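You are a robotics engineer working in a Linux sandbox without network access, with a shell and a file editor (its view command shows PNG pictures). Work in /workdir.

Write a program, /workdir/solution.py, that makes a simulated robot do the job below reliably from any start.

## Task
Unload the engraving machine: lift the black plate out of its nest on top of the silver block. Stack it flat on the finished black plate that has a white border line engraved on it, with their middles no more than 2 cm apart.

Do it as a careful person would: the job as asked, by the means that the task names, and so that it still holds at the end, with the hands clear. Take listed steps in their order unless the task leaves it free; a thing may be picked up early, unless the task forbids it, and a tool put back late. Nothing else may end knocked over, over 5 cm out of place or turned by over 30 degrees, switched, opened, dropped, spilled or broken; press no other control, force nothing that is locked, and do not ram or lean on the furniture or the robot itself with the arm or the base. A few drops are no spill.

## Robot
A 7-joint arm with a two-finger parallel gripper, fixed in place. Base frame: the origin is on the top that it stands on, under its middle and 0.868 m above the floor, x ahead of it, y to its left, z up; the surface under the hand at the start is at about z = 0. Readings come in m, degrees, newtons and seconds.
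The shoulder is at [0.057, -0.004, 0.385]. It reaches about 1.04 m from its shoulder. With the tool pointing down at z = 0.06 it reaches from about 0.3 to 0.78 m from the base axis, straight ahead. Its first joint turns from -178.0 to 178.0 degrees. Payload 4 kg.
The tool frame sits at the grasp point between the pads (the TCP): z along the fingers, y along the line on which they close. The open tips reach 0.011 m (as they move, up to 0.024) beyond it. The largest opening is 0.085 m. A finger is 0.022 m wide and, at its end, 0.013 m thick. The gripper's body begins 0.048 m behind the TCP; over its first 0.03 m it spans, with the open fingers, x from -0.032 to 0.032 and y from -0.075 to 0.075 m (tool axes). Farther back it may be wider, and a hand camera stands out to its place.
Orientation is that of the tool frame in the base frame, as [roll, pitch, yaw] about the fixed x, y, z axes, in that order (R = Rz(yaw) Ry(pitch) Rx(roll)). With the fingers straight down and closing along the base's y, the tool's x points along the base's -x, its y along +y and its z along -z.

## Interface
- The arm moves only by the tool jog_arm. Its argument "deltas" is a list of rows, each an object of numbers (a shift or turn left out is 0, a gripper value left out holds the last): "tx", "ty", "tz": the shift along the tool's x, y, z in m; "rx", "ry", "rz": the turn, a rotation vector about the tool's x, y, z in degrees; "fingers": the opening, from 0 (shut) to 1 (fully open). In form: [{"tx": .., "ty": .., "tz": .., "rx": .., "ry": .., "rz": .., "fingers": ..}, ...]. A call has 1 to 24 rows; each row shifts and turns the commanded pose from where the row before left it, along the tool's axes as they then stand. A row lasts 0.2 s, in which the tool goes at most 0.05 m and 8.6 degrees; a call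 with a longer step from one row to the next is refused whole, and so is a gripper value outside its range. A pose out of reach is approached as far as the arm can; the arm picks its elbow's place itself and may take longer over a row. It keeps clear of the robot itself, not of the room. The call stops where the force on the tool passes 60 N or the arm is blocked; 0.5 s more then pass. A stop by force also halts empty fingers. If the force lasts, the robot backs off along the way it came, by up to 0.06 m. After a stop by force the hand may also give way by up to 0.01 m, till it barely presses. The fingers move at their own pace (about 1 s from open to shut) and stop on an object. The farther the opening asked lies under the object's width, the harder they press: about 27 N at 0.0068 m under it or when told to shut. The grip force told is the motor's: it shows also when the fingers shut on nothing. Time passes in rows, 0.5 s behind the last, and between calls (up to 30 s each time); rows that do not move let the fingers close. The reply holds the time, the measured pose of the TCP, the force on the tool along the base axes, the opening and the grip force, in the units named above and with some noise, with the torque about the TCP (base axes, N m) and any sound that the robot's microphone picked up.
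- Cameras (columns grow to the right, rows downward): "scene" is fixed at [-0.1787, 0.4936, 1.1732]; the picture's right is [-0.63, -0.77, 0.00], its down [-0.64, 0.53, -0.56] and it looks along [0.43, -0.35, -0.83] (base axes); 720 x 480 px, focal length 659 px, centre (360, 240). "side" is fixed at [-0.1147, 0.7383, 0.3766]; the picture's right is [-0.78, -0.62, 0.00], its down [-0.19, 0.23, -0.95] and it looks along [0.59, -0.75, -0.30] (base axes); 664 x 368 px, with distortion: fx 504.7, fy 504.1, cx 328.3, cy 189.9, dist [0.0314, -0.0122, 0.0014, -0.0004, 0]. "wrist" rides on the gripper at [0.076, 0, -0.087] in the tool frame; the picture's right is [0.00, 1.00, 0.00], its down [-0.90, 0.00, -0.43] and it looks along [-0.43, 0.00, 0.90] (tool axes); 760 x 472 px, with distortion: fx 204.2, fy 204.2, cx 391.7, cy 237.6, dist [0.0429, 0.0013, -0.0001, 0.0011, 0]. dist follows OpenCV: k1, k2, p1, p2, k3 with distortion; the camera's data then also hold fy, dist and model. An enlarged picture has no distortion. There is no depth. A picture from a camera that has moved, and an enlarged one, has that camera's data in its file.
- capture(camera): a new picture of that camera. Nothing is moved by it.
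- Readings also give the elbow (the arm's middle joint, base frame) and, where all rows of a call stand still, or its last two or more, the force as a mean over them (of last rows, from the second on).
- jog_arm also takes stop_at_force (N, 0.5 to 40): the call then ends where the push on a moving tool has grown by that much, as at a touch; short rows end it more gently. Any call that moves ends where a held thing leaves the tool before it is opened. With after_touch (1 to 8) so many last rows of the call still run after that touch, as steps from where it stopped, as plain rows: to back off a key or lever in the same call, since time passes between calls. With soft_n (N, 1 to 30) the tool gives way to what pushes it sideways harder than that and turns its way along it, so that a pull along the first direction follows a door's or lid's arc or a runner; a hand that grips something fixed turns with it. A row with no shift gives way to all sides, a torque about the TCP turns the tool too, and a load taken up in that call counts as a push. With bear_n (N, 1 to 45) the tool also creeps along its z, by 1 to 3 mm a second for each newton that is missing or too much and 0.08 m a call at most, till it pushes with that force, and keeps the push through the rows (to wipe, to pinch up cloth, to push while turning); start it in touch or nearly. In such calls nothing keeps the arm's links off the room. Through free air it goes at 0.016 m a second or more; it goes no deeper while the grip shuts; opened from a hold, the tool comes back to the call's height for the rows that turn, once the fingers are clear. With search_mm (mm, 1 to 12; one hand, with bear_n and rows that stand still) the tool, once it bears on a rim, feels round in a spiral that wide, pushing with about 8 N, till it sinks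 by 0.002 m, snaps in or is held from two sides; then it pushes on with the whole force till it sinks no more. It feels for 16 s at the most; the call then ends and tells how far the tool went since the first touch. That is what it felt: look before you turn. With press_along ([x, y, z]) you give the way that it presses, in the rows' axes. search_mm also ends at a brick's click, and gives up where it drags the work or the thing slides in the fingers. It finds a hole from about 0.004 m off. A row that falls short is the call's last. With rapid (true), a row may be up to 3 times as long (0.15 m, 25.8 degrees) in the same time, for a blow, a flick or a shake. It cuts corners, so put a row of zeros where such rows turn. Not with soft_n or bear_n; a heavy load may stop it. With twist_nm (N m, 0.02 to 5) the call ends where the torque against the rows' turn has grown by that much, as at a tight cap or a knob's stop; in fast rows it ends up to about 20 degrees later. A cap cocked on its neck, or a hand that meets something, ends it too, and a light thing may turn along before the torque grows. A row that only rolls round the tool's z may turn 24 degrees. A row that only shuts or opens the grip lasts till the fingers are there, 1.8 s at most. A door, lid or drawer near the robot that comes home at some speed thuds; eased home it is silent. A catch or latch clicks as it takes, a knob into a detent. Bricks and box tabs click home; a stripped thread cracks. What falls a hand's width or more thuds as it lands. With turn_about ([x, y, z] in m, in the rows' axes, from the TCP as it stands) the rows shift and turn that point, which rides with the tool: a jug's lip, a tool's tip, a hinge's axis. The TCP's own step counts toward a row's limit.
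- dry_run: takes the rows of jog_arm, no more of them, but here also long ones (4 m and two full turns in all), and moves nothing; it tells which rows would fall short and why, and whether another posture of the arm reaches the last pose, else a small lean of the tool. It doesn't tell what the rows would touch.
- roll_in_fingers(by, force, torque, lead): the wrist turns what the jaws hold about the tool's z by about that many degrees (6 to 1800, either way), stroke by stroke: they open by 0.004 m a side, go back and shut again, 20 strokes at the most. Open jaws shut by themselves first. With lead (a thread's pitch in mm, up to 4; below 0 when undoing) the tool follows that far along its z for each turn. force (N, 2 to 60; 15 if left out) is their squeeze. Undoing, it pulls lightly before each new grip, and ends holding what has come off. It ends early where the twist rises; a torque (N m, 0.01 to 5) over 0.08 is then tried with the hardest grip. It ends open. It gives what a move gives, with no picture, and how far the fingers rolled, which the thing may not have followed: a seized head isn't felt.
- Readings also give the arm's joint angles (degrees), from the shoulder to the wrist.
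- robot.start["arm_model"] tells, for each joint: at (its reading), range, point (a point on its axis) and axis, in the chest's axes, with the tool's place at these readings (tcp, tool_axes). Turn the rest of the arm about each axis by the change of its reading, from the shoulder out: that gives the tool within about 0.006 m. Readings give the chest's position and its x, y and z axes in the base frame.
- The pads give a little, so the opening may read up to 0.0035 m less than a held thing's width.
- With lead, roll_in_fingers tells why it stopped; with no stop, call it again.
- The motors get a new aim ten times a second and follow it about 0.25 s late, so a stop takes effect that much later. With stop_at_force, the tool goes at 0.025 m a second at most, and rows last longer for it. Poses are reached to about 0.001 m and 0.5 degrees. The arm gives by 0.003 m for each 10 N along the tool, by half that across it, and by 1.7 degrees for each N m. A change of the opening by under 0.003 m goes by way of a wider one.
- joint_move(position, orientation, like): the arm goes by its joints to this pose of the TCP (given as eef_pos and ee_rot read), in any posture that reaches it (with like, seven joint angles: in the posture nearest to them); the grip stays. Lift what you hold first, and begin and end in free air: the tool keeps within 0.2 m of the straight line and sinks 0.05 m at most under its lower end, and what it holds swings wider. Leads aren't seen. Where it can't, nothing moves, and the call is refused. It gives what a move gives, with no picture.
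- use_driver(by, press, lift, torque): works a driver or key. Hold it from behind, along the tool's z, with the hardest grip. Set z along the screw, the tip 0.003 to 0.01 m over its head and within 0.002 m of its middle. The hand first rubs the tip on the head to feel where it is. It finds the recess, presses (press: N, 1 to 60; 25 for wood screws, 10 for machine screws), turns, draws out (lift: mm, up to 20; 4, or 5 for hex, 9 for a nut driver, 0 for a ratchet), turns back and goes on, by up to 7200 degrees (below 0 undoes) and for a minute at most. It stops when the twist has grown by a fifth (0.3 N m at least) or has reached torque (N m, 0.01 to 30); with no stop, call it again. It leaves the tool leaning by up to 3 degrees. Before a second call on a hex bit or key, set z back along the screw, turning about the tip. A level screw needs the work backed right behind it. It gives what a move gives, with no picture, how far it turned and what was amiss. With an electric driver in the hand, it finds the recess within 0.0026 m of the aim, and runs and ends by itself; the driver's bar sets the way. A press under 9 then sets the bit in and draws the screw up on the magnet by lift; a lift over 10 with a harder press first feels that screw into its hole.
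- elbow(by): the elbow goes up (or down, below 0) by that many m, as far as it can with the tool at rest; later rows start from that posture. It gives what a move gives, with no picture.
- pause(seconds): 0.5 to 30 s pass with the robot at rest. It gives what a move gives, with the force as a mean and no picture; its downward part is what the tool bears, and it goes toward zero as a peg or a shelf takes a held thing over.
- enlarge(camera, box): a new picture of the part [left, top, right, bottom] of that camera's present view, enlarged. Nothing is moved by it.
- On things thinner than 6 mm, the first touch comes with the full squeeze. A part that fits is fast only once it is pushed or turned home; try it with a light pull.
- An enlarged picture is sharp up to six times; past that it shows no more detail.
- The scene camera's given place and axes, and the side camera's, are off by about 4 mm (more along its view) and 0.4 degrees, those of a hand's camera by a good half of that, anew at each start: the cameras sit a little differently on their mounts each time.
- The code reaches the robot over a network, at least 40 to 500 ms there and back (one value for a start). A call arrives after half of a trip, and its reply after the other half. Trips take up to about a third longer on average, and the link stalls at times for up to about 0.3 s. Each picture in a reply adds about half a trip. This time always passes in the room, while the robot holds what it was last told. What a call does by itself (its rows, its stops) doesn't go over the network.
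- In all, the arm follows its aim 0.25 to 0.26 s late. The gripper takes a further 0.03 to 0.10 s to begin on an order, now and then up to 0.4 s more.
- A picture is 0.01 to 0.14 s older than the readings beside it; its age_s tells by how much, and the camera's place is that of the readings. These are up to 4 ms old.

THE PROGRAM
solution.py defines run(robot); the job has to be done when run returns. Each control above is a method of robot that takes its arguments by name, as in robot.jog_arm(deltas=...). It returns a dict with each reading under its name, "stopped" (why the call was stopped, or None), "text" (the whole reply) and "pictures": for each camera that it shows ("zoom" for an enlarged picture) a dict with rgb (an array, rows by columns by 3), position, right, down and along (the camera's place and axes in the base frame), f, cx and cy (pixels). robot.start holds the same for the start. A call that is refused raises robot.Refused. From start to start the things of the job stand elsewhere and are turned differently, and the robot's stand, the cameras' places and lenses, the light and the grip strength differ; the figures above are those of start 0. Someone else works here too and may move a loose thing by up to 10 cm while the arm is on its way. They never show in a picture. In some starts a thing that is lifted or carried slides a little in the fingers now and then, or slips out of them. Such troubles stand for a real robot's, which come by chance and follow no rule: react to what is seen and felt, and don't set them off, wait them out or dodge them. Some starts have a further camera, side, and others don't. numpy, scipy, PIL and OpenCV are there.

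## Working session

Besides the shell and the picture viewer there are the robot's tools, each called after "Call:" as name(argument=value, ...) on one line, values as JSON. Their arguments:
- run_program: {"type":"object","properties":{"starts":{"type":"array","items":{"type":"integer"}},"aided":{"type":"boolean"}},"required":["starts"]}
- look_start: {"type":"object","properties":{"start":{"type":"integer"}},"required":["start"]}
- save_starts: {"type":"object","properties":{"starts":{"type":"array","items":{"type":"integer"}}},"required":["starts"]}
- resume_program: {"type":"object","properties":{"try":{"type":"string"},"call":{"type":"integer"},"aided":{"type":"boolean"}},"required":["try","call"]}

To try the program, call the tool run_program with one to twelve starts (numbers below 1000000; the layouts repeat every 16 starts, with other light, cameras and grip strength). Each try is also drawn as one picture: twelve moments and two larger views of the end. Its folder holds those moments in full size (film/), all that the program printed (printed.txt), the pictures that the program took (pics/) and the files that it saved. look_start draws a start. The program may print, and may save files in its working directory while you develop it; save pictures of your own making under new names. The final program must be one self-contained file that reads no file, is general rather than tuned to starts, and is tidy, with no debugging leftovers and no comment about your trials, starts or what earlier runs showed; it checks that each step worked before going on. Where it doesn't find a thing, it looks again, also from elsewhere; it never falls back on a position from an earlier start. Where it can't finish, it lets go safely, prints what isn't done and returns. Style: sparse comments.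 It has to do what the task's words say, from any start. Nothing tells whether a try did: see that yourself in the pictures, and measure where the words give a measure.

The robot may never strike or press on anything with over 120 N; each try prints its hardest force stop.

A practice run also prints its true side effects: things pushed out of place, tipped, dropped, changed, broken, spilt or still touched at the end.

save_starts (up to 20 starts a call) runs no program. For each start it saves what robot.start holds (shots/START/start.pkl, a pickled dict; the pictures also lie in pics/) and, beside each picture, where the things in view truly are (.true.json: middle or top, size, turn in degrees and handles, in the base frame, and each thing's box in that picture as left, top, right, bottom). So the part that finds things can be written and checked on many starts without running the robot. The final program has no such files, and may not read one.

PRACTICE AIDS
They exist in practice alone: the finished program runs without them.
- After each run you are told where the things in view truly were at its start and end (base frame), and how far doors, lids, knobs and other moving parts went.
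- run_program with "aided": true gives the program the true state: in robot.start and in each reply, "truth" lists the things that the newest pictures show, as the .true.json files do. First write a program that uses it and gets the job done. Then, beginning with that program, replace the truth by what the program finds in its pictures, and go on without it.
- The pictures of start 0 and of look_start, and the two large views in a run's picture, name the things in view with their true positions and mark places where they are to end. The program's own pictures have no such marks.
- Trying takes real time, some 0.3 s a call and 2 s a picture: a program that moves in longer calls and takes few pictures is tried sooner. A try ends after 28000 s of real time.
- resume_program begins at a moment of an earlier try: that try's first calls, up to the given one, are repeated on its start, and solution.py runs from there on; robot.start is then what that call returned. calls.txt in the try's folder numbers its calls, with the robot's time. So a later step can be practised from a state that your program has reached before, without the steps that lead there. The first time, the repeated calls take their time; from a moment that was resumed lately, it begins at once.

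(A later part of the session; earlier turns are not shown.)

View /workdir/pics/ov_scene_0.png

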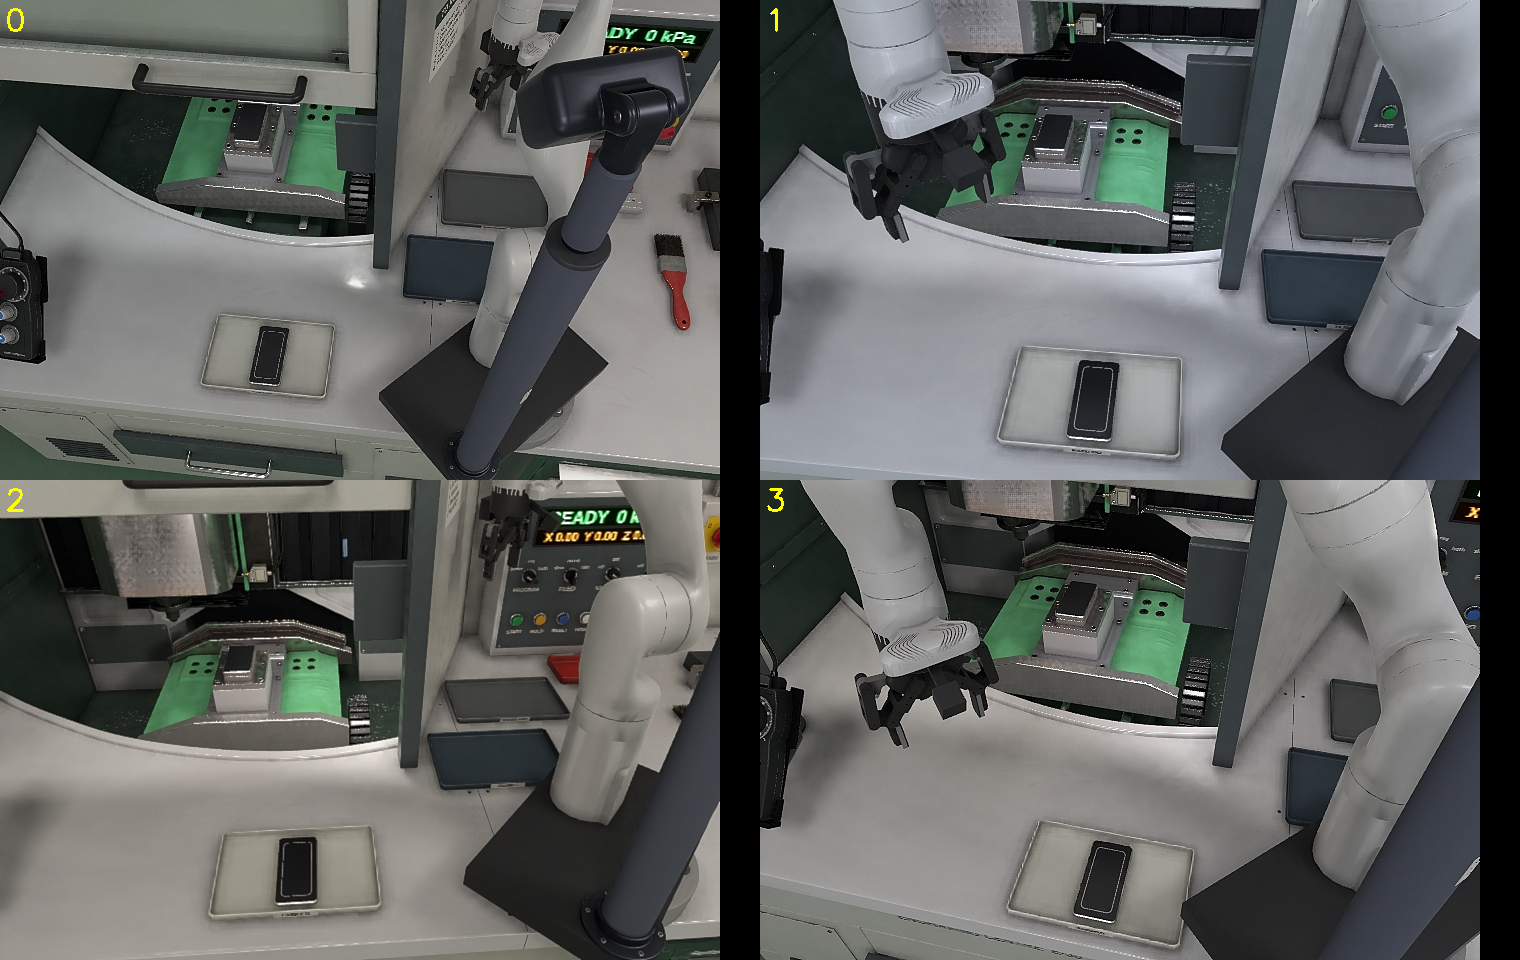

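View /workdir/pics/ov_scene_1.png

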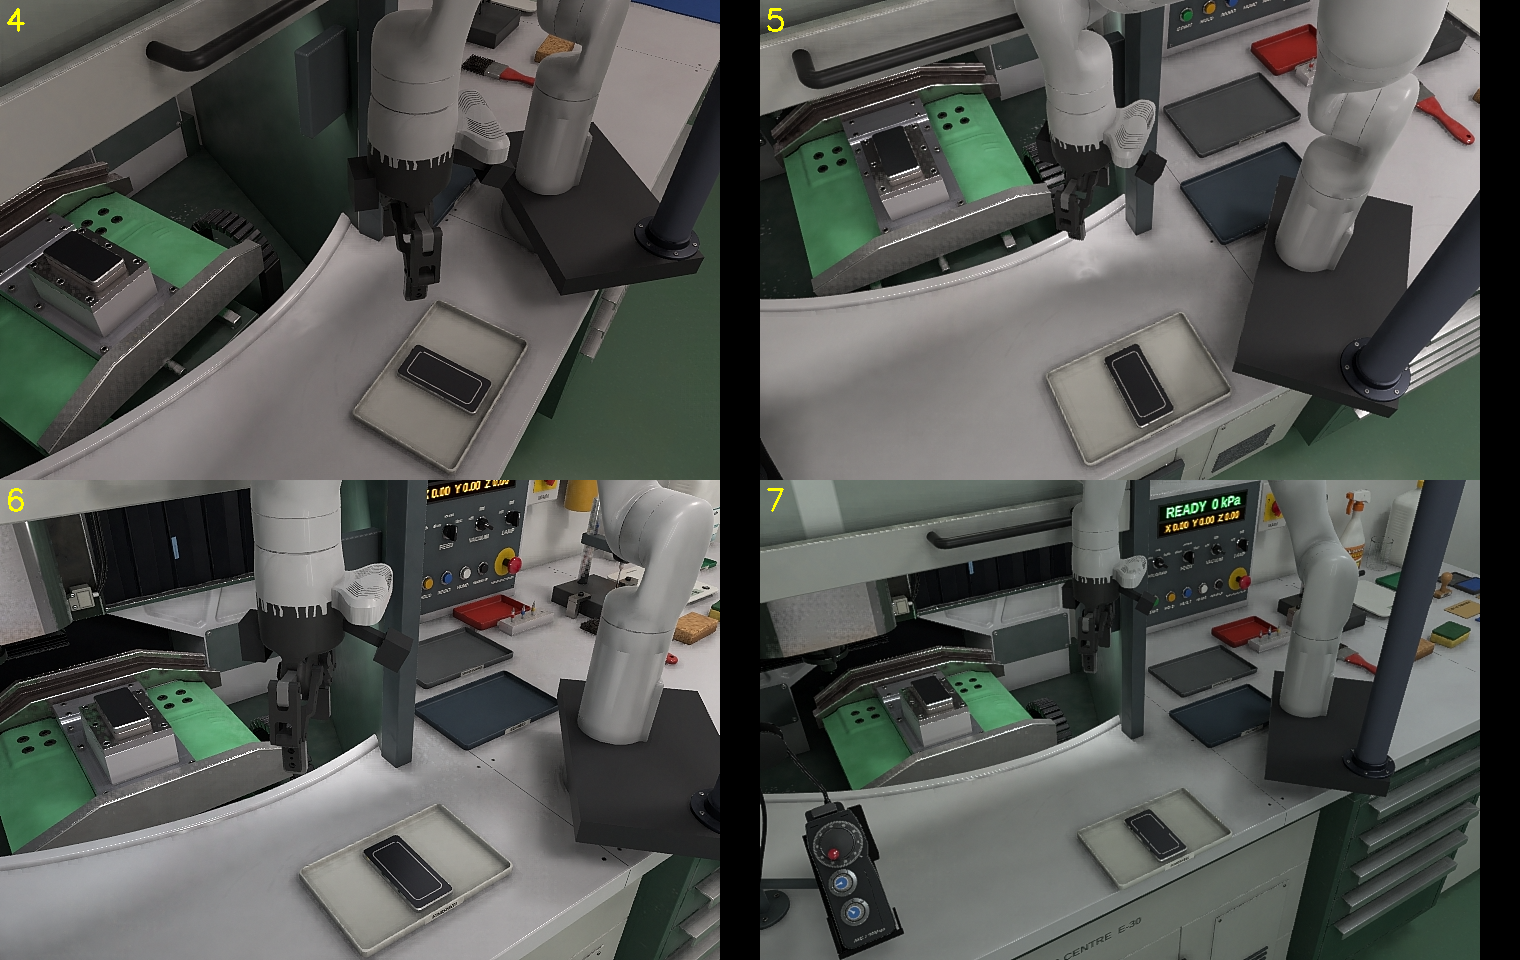

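View /workdir/pics/ov_scene_2.png

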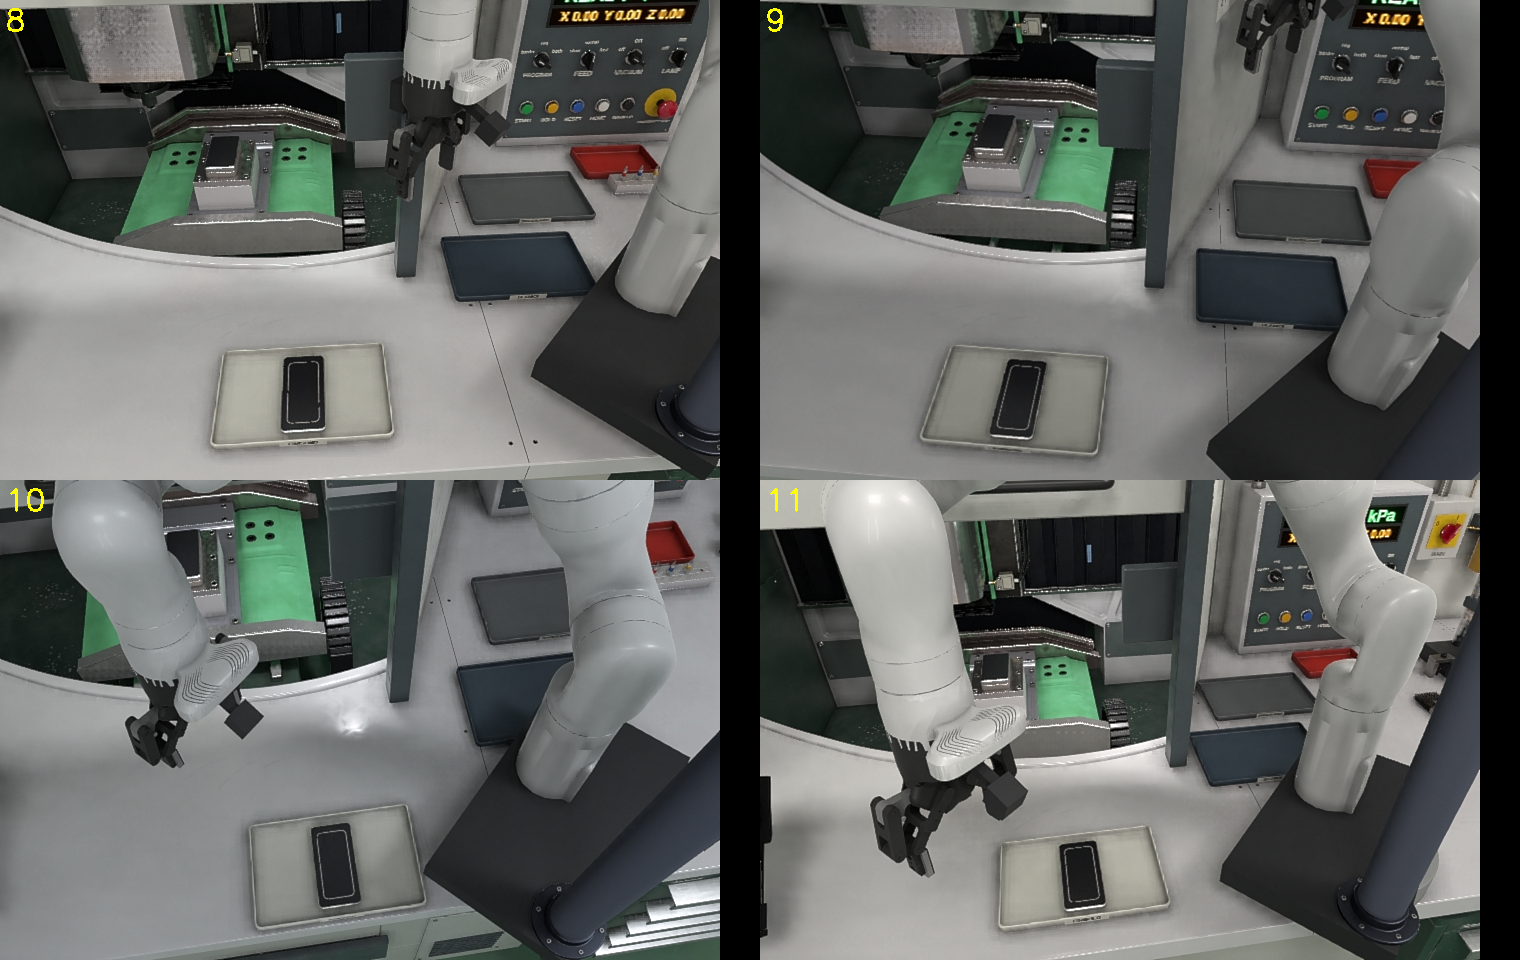

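View /workdir/pics/ov_scene_3.png

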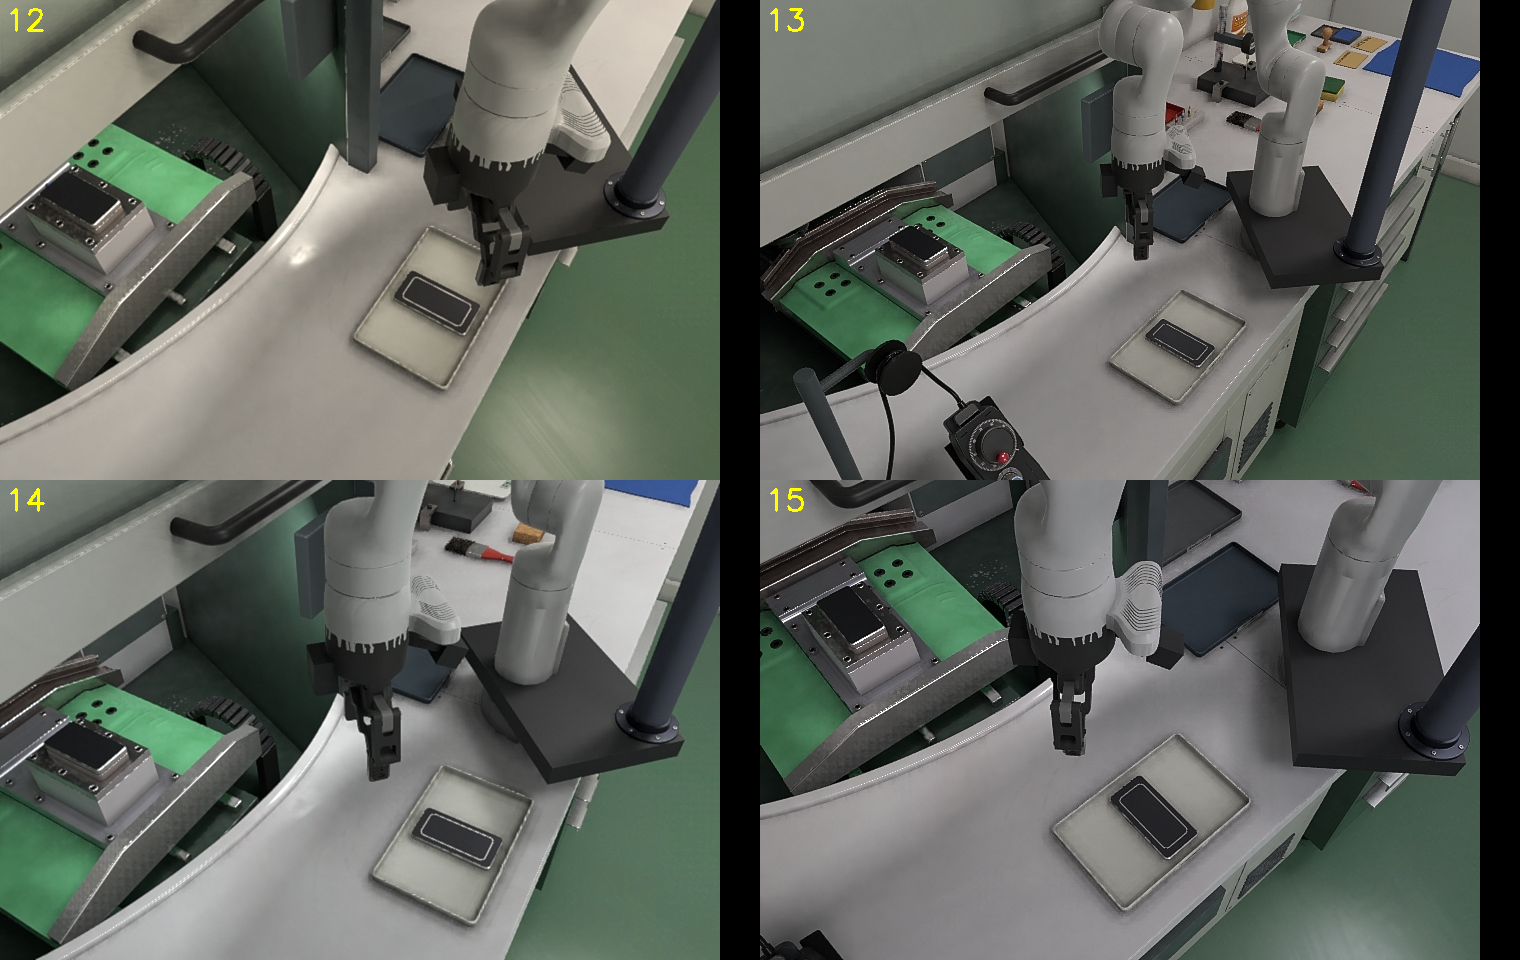

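View /workdir/pics/ov_side_0.png

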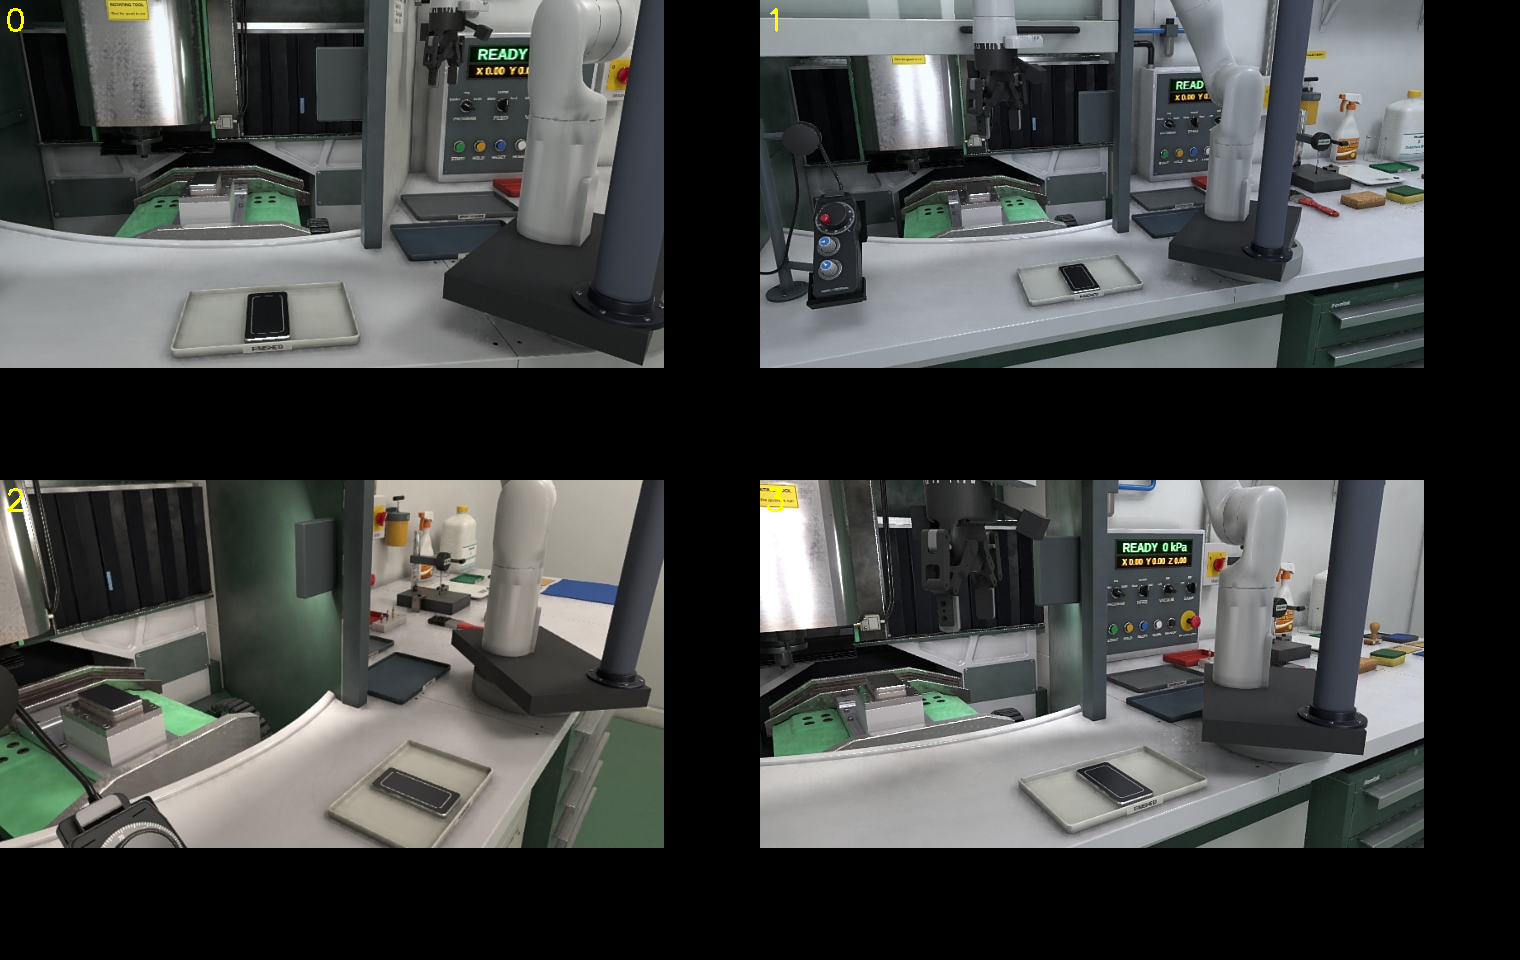

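View /workdir/pics/ov_side_1.png

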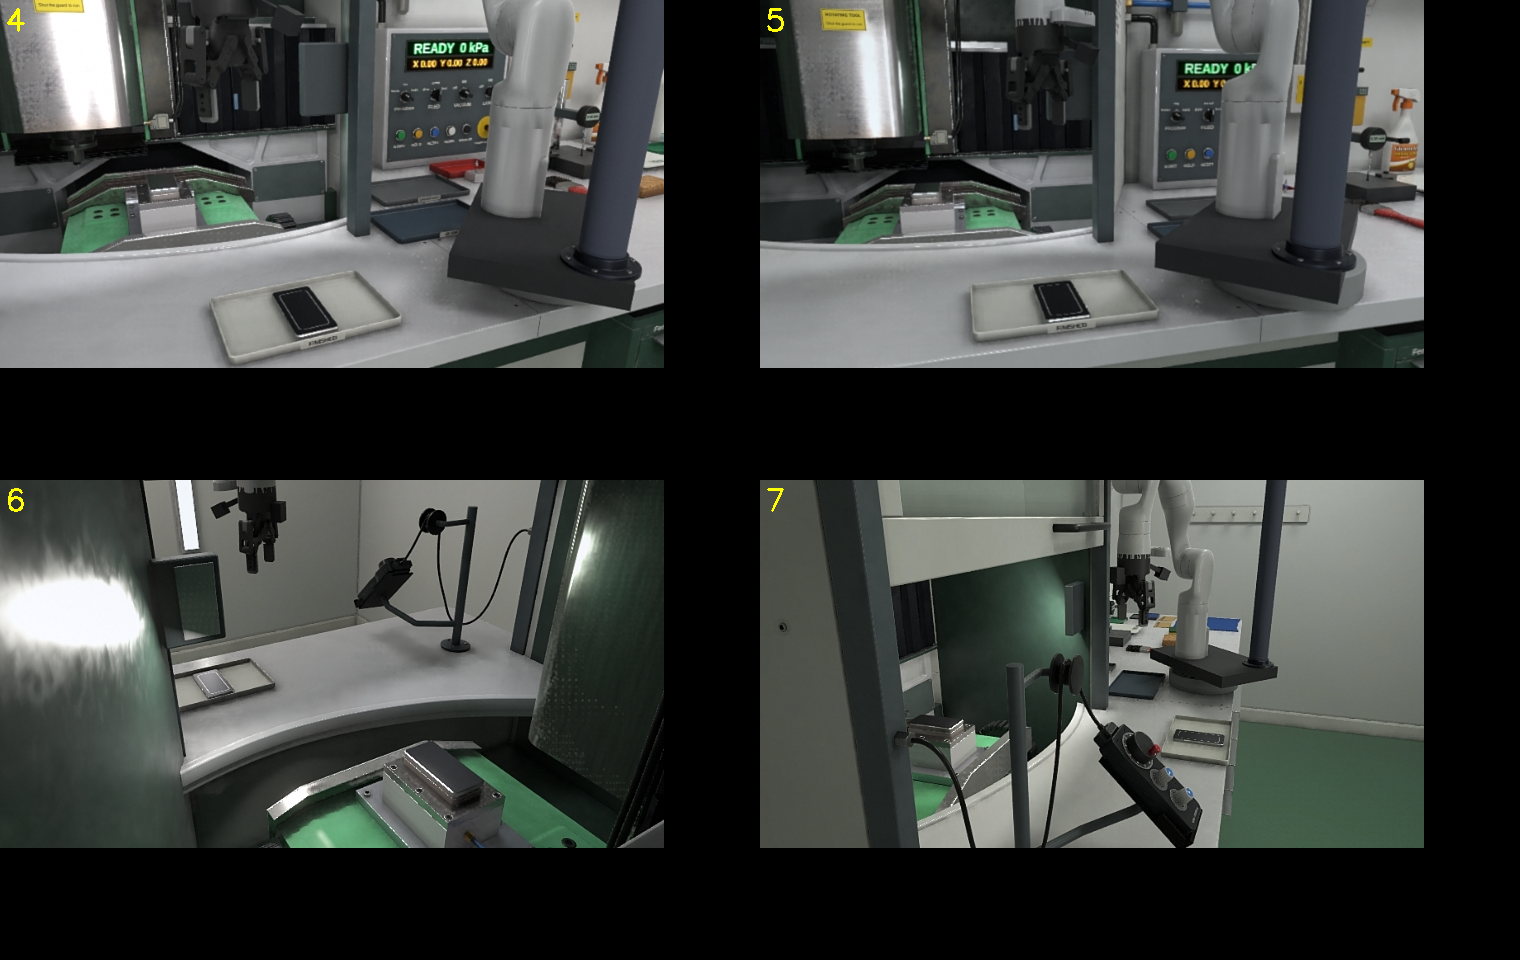

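View /workdir/pics/ov_wrist_1.png

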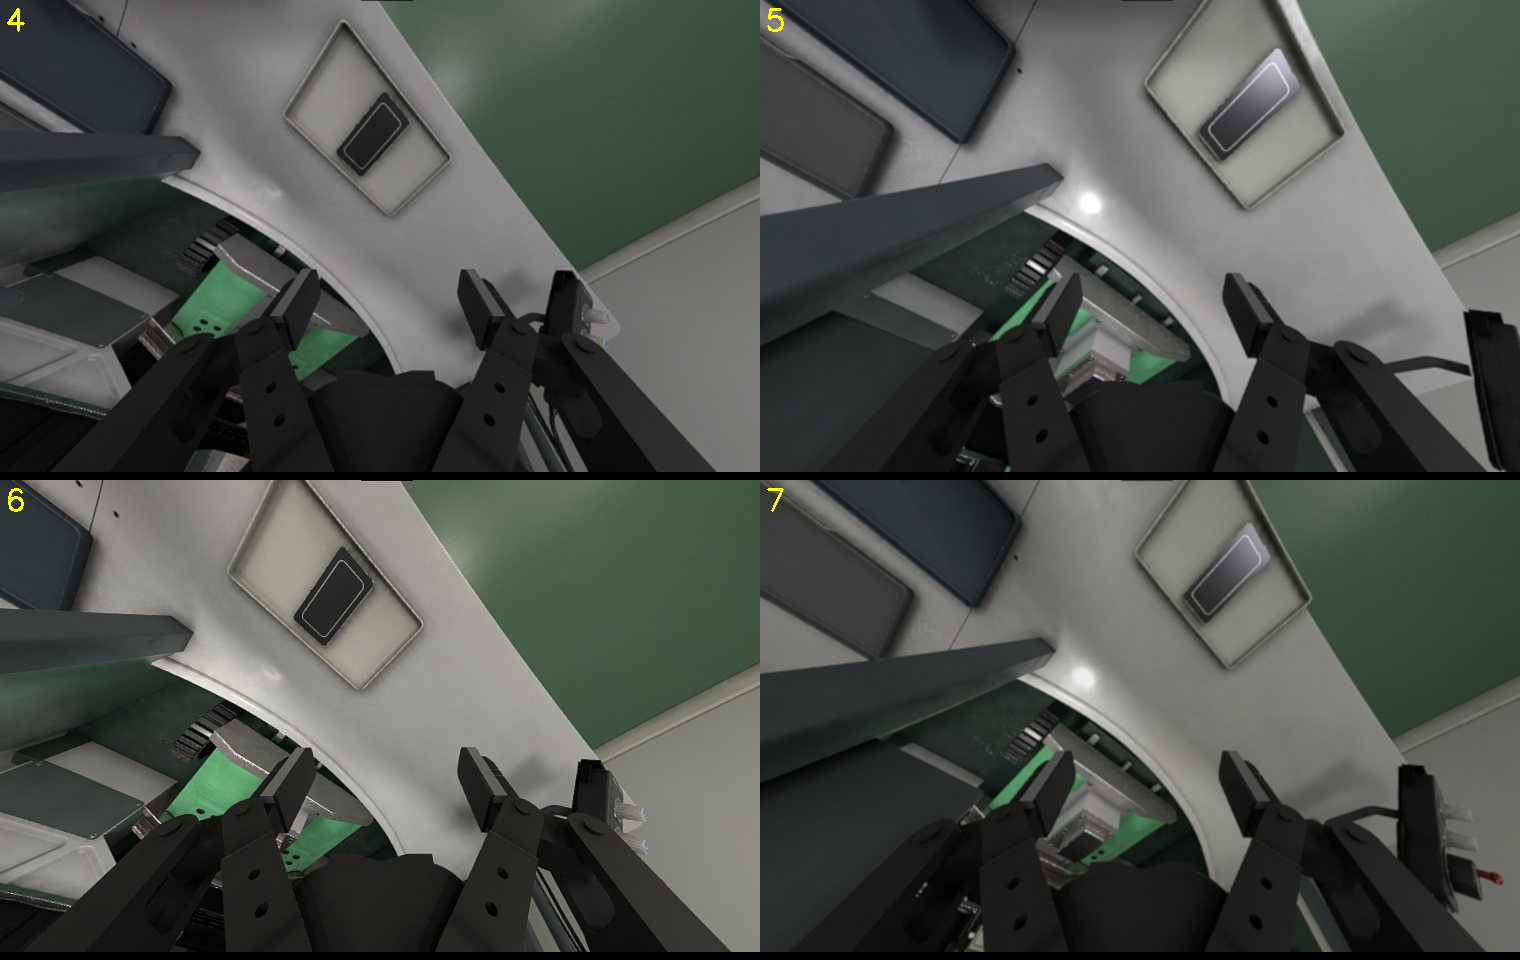

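```bash
cd /workdir; cat > geo.py <<'E'
import pickle, json, numpy as np, cv2, sys
np.set_printoptions(precision=4, suppress=True, linewidth=200)
U=np.array([1,-1,0])/2**.5; V=np.array([1,1,0])/2**.5; Z=np.array([0,0,1.])
M=np.array([U,V,Z])
def load(i): return pickle.load(open(f'/workdir/shots/{i}/start.pkl','rb'))
def truth(i):
    out={}
    s=load(i)
    for c in s['pictures']:
        for th in json.load(open(f'/workdir/shots/{i}/pics/000_{c}.true.json'))['things']: out[th['name']]=th
    return out
def origin(i):
    o=np.array(truth(i)['black plate']['centre']); o[2]=0; return o
def K(p): return np.array([[p['f'],0,p['cx']],[0,p.get('fy',p['f']),p['cy']],[0,0,1.]])
def D(p): return np.array(p.get('dist',np.zeros(5)),float)
def ray(p,px):
    n=cv2.undistortPoints(np.array(px,float).reshape(-1,1,2),K(p),D(p)).reshape(-1,2)
    d=n[:,:1]*p['right']+n[:,1:]*p['down']+p['along']
    return d/np.linalg.norm(d,axis=1,keepdims=True)
def proj(p,P):
    Q=(np.atleast_2d(P)-p['position'])@np.array([p['right'],p['down'],p['along']]).T
    uv,_=cv2.projectPoints(Q.reshape(-1,1,3),np.zeros(3),np.zeros(3),K(p),D(p))
    return uv.reshape(-1,2),Q[:,2]
def tri(obs):
    A=np.zeros((3,3));b=np.zeros(3);L=[]
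    for i,c,x,y in obs:
        p=load(i)['pictures'][c]; d=M@ray(p,[x,y])[0]; o=M@(p['position']-origin(i))
        P=np.eye(3)-np.outer(d,d);A+=P;b+=P@o;L.append((P,o))
    X=np.linalg.solve(A,b)
    return X,np.array([np.linalg.norm(P@(X-o)) for P,o in L])
def onplane(i,c,x,y,axis,val):
    p=load(i)['pictures'][c]; d=M@ray(p,[x,y])[0]; o=M@(p['position']-origin(i))
    return o+d*(val-o[axis])/d[axis]
E
python3 - <<'E'
from geo import *
for i in range(16):
    s=load(i);o=origin(i)
    print(i,'base',M@(np.array([.06,0,0])-o),'eef',M@(s['eef_pos']-o),'fin',M@(truth(i)['engraved plate']['centre']-o),'side',M@(s['pictures']['side']['position']-o),'scene',M@(s['pictures']['scene']['position']-o))
print('post foot front-right',tri([(0,'scene',388,268),(1,'scene',1239-760,289),(2,'scene',417,767-480),(8,'scene',415,276),(9,'scene',1164-760,287)]))
print('post foot front-left',tri([(0,'scene',373,267),(1,'scene',1220-760,289),(2,'scene',399,768-480),(8,'scene',396,277),(9,'scene',1145-760,287),(12,'scene',362,173),(6,'scene',393,768-480)]))
print('handle left end',tri([(0,'scene',138,85),(5,'scene',806-760,82),(4,'scene',185,62),(12,'scene',172,52),(14,'scene',212,538-480)]))
print('mirror bottom left',tri([(0,'side',318,120),(1,'scene',1183-760,150),(2,'scene',356,641-480),(4,'side',301,115),(3,'side',1036-760,604-480)]))
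print('mirror top left',tri([(0,'side',316,47),(1,'scene',1186-760,57),(2,'scene',353,562-480),(4,'side',299,43)]))
print('spindle tip',tri([(0,'side',143,157),(2,'scene',174,620-480),(8,'scene',150,106),(9,'scene',933-760,80),(4,'side',77,163)]))
print('spindle bottom right',tri([(0,'side',205,122),(2,'scene',232,587-480),(4,'side',146,124),(5,'side',922-760,133)]))
print('spindle bottom left',tri([(0,'side',98,127),(2,'scene',108,592-480),(5,'side',797-760,138)]))
E
```

```text
0 base [-0.5289 -0.5544  0.    ] eef [-0.0882 -0.5337  0.2804] fin [-0.5515 -0.1428  0.008 ] side [-1.1745 -0.1558  0.3766] scene [-1.0467 -0.3741  1.1732]
1 base [-0.5282 -0.5042  0.    ] eef [-0.5438 -0.0037  0.3319] fin [-0.5508 -0.1478  0.008 ] side [-1.4605  0.1197  0.4986] scene [-0.9833 -0.2315  0.7378]
2 base [-0.5289 -0.5544  0.    ] eef [-0.0881 -0.5327  0.2804] fin [-0.5515 -0.1386  0.008 ] side [-0.8147  0.4319  0.4533] scene [-1.0658 -0.1966  0.6496]
3 base [-0.5282 -0.5042  0.    ] eef [-0.5617 -0.0034  0.2645] fin [-0.5777 -0.1973  0.008 ] side [-1.1256  0.1865  0.3449] scene [-0.9943 -0.3104  0.7684]
4 base [-0.5282 -0.5042  0.    ] eef [-0.5173 -0.0594  0.2913] fin [-0.5508 -0.1365  0.008 ] side [-1.1314  0.0608  0.3817] scene [-0.7326  0.3465  0.7528]
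5 base [-0.5282 -0.5042  0.    ] eef [-0.4105 -0.2061  0.2409] fin [-0.5742 -0.1966  0.008 ] side [-1.2059 -0.073   0.3054] scene [-0.8791 -0.0233  0.866 ]
6 base [-0.5289 -0.5544  0.    ] eef [-0.5076 -0.0707  0.2639] fin [-0.5176 -0.1966  0.008 ] side [ 0.4558 -0.4624  0.5324] scene [-0.9599  0.173   0.6156]
7 base [-0.5282 -0.6046  0.    ] eef [-0.4318 -0.185   0.2947] fin [-0.6003 -0.1973  0.008 ] side [-0.6826  0.9552  0.5218] scene [-1.2828  0.2973  0.8195]
8 base [-0.4787 -0.6541  0.    ] eef [-0.4029 -0.3394  0.2568] fin [-0.5508 -0.1648  0.008 ] side [-0.8101  0.4246  0.5194] scene [-1.0037 -0.2147  0.6755]
9 base [-0.5282 -0.6046  0.    ] eef [-0.149  -0.4853  0.3238] fin [-0.5508 -0.1605  0.008 ] side [-0.9076  0.307   0.5306] scene [-0.9656 -0.3384  0.7484]
10 base [-0.5282 -0.5042  0.    ] eef [-0.5023 -0.0702  0.2805] fin [-0.5883 -0.1966  0.008 ] side [-1.4357  0.3125  0.4898] scene [-0.8791 -0.1944  0.8971]
11 base [-0.5282 -0.5042  0.    ] eef [-0.6638 -0.0089  0.2361] fin [-0.5508 -0.1336  0.008 ] side [-0.8161  0.5319  0.352 ] scene [-1.0479 -0.1126  0.644 ]
12 base [-0.5289 -0.454   0.    ] eef [-0.6022 -0.0638  0.3212] fin [-0.5515 -0.1556  0.008 ] side [-1.1786 -0.2308  0.3571] scene [-0.6958  0.3015  0.8249]
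13 base [-0.5282 -0.5042  0.    ] eef [-0.5011 -0.0703  0.2806] fin [-0.5501 -0.1414  0.008 ] side [-1.1151 -0.159   0.5235] scene [-0.9721  0.5694  0.9059]
14 base [-0.5289 -0.454   0.    ] eef [-0.4761 -0.0226  0.2804] fin [-0.5515 -0.1556  0.008 ] side [-1.4238  0.2994  0.4576] scene [-0.7062  0.3888  0.7445]
15 base [-0.5282 -0.5042  0.    ] eef [-0.5008 -0.0701  0.2807] fin [-0.5501 -0.1414  0.008 ] side [-1.1396 -0.2151  0.4544] scene [-0.8098  0.1479  0.8276]
post foot front-right (array([-0.3268, -0.3559,  0.0008]), array([0.0054, 0.0055, 0.0104, 0.0029, 0.0037]))
post foot front-left (array([-0.317 , -0.3257, -0.0101]), array([0.0035, 0.0077, 0.0122, 0.0022, 0.0061, 0.0083, 0.0061]))
handle left end (array([-0.3519,  0.0277,  0.4951]), array([0.0041, 0.0053, 0.0053, 0.0057, 0.006 ]))
mirror bottom left (array([-0.262 , -0.2425,  0.2269]), array([0.0025, 0.0131, 0.0097, 0.0027, 0.0059]))
mirror top left (array([-0.2493, -0.2415,  0.3559]), array([0.004 , 0.0052, 0.0094, 0.0022]))
spindle tip (array([0.1739, 0.174 , 0.0703]), array([0.0102, 0.0143, 0.0028, 0.0096, 0.0031]))
spindle bottom right (array([0.1615, 0.0131, 0.1629]), array([0.0086, 0.0094, 0.0062, 0.0076]))
spindle bottom left (array([0.1744, 0.2968, 0.1563]), array([0.0184, 0.0121, 0.0076]))
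```

```bash
cd /workdir; python3 - <<'E'
from geo import *
ims=[]
for i,c in [(6,'side'),(2,'side'),(7,'side'),(4,'scene'),(14,'scene'),(15,'scene')]:
    p=load(i)['pictures'][c]
    uv,_=proj(p,np.array(truth(i)['black plate']['centre']))
    x,y=uv[0]
    A=np.array([[4,0,250-4*x],[0,4,230-4*y]])
    ims.append(cv2.warpAffine(p['rgb'][:,:,::-1],A,(500,460),flags=cv2.INTER_CUBIC))
cv2.imwrite('pics/nest.png',np.vstack([np.hstack(ims[:3]),np.hstack(ims[3:])]))
E
```

```text
(no output)
```

View /workdir/pics/nest.png

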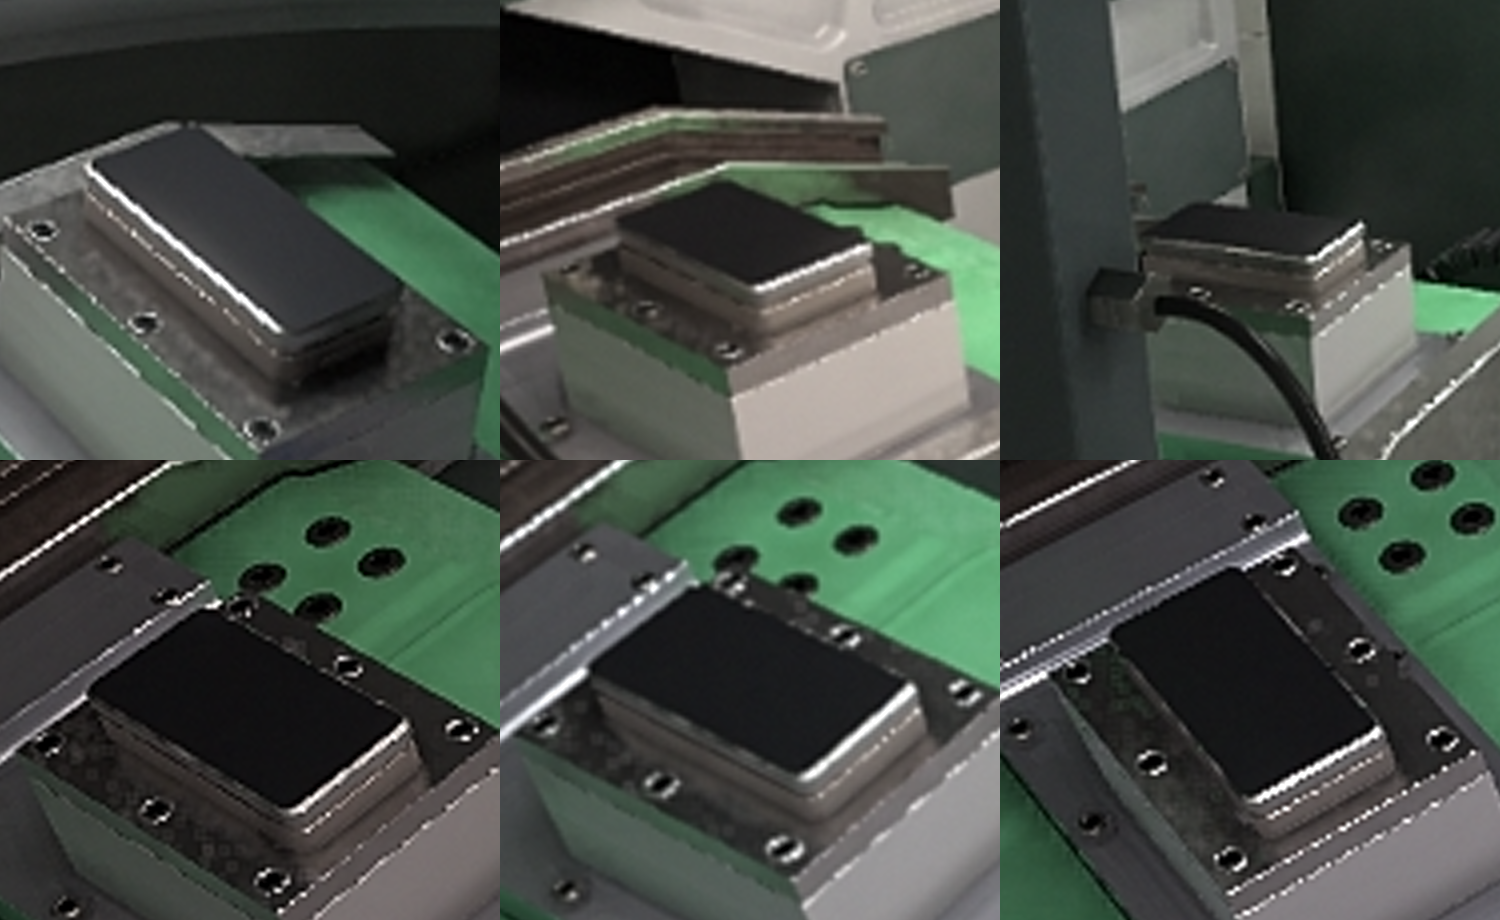

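```bash
cd /workdir; cat > solution.py <<'E'
import numpy as np, cv2, pickle
def proj(p,P):
    Q=(np.atleast_2d(P)-p['position'])@np.array([p['right'],p['down'],p['along']]).T
    return Q[:,:2]/Q[:,2:]*p['f']+[p['cx'],p['cy']]
def run(robot):
    s=robot.start
    T={t['name']:t for t in s['truth']} if isinstance(s['truth'],list) else s['truth']
    print(type(s['truth']), list(T))
    out=[]
    for cam in ['scene','side']:
        p=s['pictures'][cam]
        for n in ['black plate','engraved plate']:
            x,y=proj(p,T[n]['centre'])[0]
            r=robot.enlarge(camera=cam,box=[int(x-60),int(y-40),int(x+60),int(y+40)])
            print(r['text']); z=r['pictures']['zoom']; print({k:(v if k!='rgb' else v.shape) for k,v in z.items()}, list(r['pictures']))
    r=robot.dry_run(deltas=[{'tx':-0.5},{'tx':-0.5}]); print({k:v for k,v in r.items() if k!='pictures'})
    r=robot.jog_arm(deltas=[{'tz':-0.005}]); print({k:v for k,v in r.items() if k!='pictures'}, list(r['pictures']))
    print([a for a in dir(robot) if not a.startswith('_')])
E
```

```text
(no output)
```

Call:
run_program(starts=[2], aided=true)

```text
start 2: the program ran to its end; ended at 2 s after 6 calls; force stops 0; side effects: none; picture: runs/002_start2/film.png
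truly, at the start (base frame, m): black plate middle [0.826, 0.018, 0.053], turned -135.0 degrees; engraved plate middle [0.338, 0.31, 0.008], turned -135.0 degrees; program dial middle [0.4, -0.471, 0.205], turned to 0.0 degrees (shut 0.0, open -120.0); start button middle [0.412, -0.468, 0.1], slid to -0.0 (shut 0.0, open 0.004); feed dial middle [0.333, -0.538, 0.205], turned to -60.0 degrees (shut 0.0, open -120.0); hold button middle [0.373, -0.507, 0.1], slid to -0.0 (shut 0.0, open 0.004); buffer tray middle [0.331, -0.291, 0.007], turned -135.0 degrees; reset button middle [0.334, -0.546, 0.1], slid to -0.0 (shut 0.0, open 0.004); vacuum switch middle [0.266, -0.605, 0.205], turned to 0.0 degrees (shut 0.0, open -60.0); engraving bit middle [0.202, -0.448, 0.032], turned -135.0 degrees; home button middle [0.295, -0.585, 0.1], slid to -0.0 (shut 0.0, open 0.004); infeed tray middle [0.246, -0.107, 0.007], turned -135.0 degrees; engraving bit middle [0.18, -0.471, 0.032], turned -135.0 degrees; reject tray middle [0.246, -0.525, 0.01], turned -135.0 degrees; engraving bit middle [0.157, -0.494, 0.032], turned -135.0 degrees; bit block middle [0.168, -0.482, 0.012], turned -135.0 degrees
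truly, at the end (base frame, m): black plate middle [0.826, 0.018, 0.053], turned -135.0 degrees; engraved plate middle [0.338, 0.31, 0.008], turned -135.0 degrees; program dial middle [0.4, -0.471, 0.205], turned to 0.0 degrees (shut 0.0, open -120.0); start button middle [0.412, -0.468, 0.1], slid to -0.0 (shut 0.0, open 0.004); feed dial middle [0.333, -0.538, 0.205], turned to -60.0 degrees (shut 0.0, open -120.0); hold button middle [0.373, -0.507, 0.1], slid to -0.0 (shut 0.0, open 0.004); buffer tray middle [0.331, -0.291, 0.007], turned -135.0 degrees; reset button middle [0.334, -0.546, 0.1], slid to -0.0 (shut 0.0, open 0.004); vacuum switch middle [0.266, -0.605, 0.205], turned to 0.0 degrees (shut 0.0, open -60.0); engraving bit middle [0.202, -0.448, 0.032], turned -135.0 degrees; home button middle [0.295, -0.585, 0.1], slid to -0.0 (shut 0.0, open 0.004); infeed tray middle [0.246, -0.107, 0.007], turned -135.0 degrees; engraving bit middle [0.18, -0.471, 0.032], turned -135.0 degrees; reject tray middle [0.246, -0.525, 0.01], turned -135.0 degrees; engraving bit middle [0.157, -0.494, 0.032], turned -135.0 degrees; bit block middle [0.168, -0.482, 0.012], turned -135.0 degrees
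truly, parts that move: program dial turns from 0 (shut) to -120 (open) degrees: 0 at the start, 0 to 0 on the way, 0 at the end; start button slides from 0 (shut) to 4 (open) mm: -0 at the start, -0 to -0 on the way, -0 at the end; feed dial turns from 0 (shut) to -120 (open) degrees: -60 at the start, -60 to -60 on the way, -60 at the end; hold button slides from 0 (shut) to 4 (open) mm: -0 at the start, -0 to -0 on the way, -0 at the end; reset button slides from 0 (shut) to 4 (open) mm: -0 at the start, -0 to -0 on the way, -0 at the end; vacuum switch turns from 0 (shut) to -60 (open) degrees: 0 at the start, 0 to 0 on the way, 0 at the end; home button slides from 0 (shut) to 4 (open) mm: -0 at the start, -0 to -0 on the way, -0 at the end
.338, 0.31, 0.008], 'size': [0.06, 0.12, 0.007], 'yaw': -135.0, 'tilt': 0, 'foot_top_z': [0.004, 0.011]}, {'name': 'program dial', 'centre': [0.4, -0.471, 0.205], 'handles': [[0.396, -0.467, 0.205]], 'moves': 'turns', 'axis': [-0.71, 0.71, 0.0], 'pivot': [0.41, -0.481, 0.205], 'now': 0.0, 'shut_open': [0.0, -120.0]}, {'name': 'start button', 'centre': [0.412, -0.468, 0.1], 'handles': [[0.409, -0.466, 0.1]], 'moves': 'slides', 'axis': [0.71, -0.71, 0.0], 'now': -0.0, 'shut_open': [0.0, 0.004]}, {'name': 'feed dial', 'centre': [0.333, -0.538, 0.205], 'handles': [[0.329, -0.534, 0.205]], 'moves': 'turns', 'axis': [-0.71, 0.71, 0.0], 'pivot': [0.343, -0.548, 0.205], 'now': -60.0, 'shut_open': [0.0, -120.0]}, {'name': 'hold button', 'centre': [0.373, -0.507, 0.1], 'handles': [[0.371, -0.505, 0.1]], 'moves': 'slides', 'axis': [0.71, -0.71, 0.0], 'now': -0.0, 'shut_open': [0.0, 0.004]}, {'name': 'buffer tray', 'centre': [0.331, -0.291, 0.007], 'size': [0.235, 0.15, 0.014], 'yaw': -135.0, 'tilt': 0, 'foot_top_z': [0.0, 0.014]}, {'name':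 'reset button', 'centre': [0.334, -0.546, 0.1], 'handles': [[0.332, -0.544, 0.1]], 'moves': 'slides', 'axis': [0.71, -0.71, 0.0], 'now': -0.0, 'shut_open': [0.0, 0.004]}, {'name': 'vacuum switch', 'centre': [0.266, -0.605, 0.205], 'handles': [[0.262, -0.601, 0.205]], 'moves': 'turns', 'axis': [-0.71, 0.71, 0.0], 'pivot': [0.276, -0.615, 0.205], 'now': 0.0, 'shut_open': [0.0, -60.0]}, {'name': 'engraving bit', 'centre': [0.202, -0.448, 0.032], 'size': [0.008, 0.008, 0.052], 'yaw': -135.0, 'tilt': 0, 'foot_top_z': [0.006, 0.058]}, {'name': 'home button', 'centre': [0.295, -0.585, 0.1], 'handles': [[0.293, -0.583, 0.1]], 'moves': 'slides', 'axis': [0.71, -0.71, 0.0], 'now': -0.0, 'shut_open': [0.0, 0.004]}, {'name': 'infeed tray', 'centre': [0.246, -0.107, 0.007], 'size': [0.235, 0.15, 0.014], 'yaw': -135.0, 'tilt': 0, 'foot_top_z': [0.0, 0.014]}, {'name': 'engraving bit', 'centre': [0.18, -0.471, 0.032], 'size': [0.008, 0.008, 0.052], 'yaw': -135.0, 'tilt': 0, 'foot_top_z': [0.006, 0.058]}, {'name': 'reject tray', 'centre': [0.246, -0.525, 0.01], 'size': [0.16, 0.1, 0.02], 'yaw': -135.0, 'tilt': 0, 'foot_top_z': [0.0, 0.02]}, {'name': 'engraving bit', 'centre': [0.157, -0.494, 0.032], 'size': [0.008, 0.008, 0.052], 'yaw': -135.0, 'tilt': 0, 'foot_top_z': [0.006, 0.058]}, {'name': 'bit block', 'centre': [0.168, -0.482, 0.012], 'size': [0.13, 0.04, 0.024], 'yaw': -135.0, 'tilt': 0, 'foot_top_z': [0.0, 0.024]}]} []
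['Refused', 'start']
```

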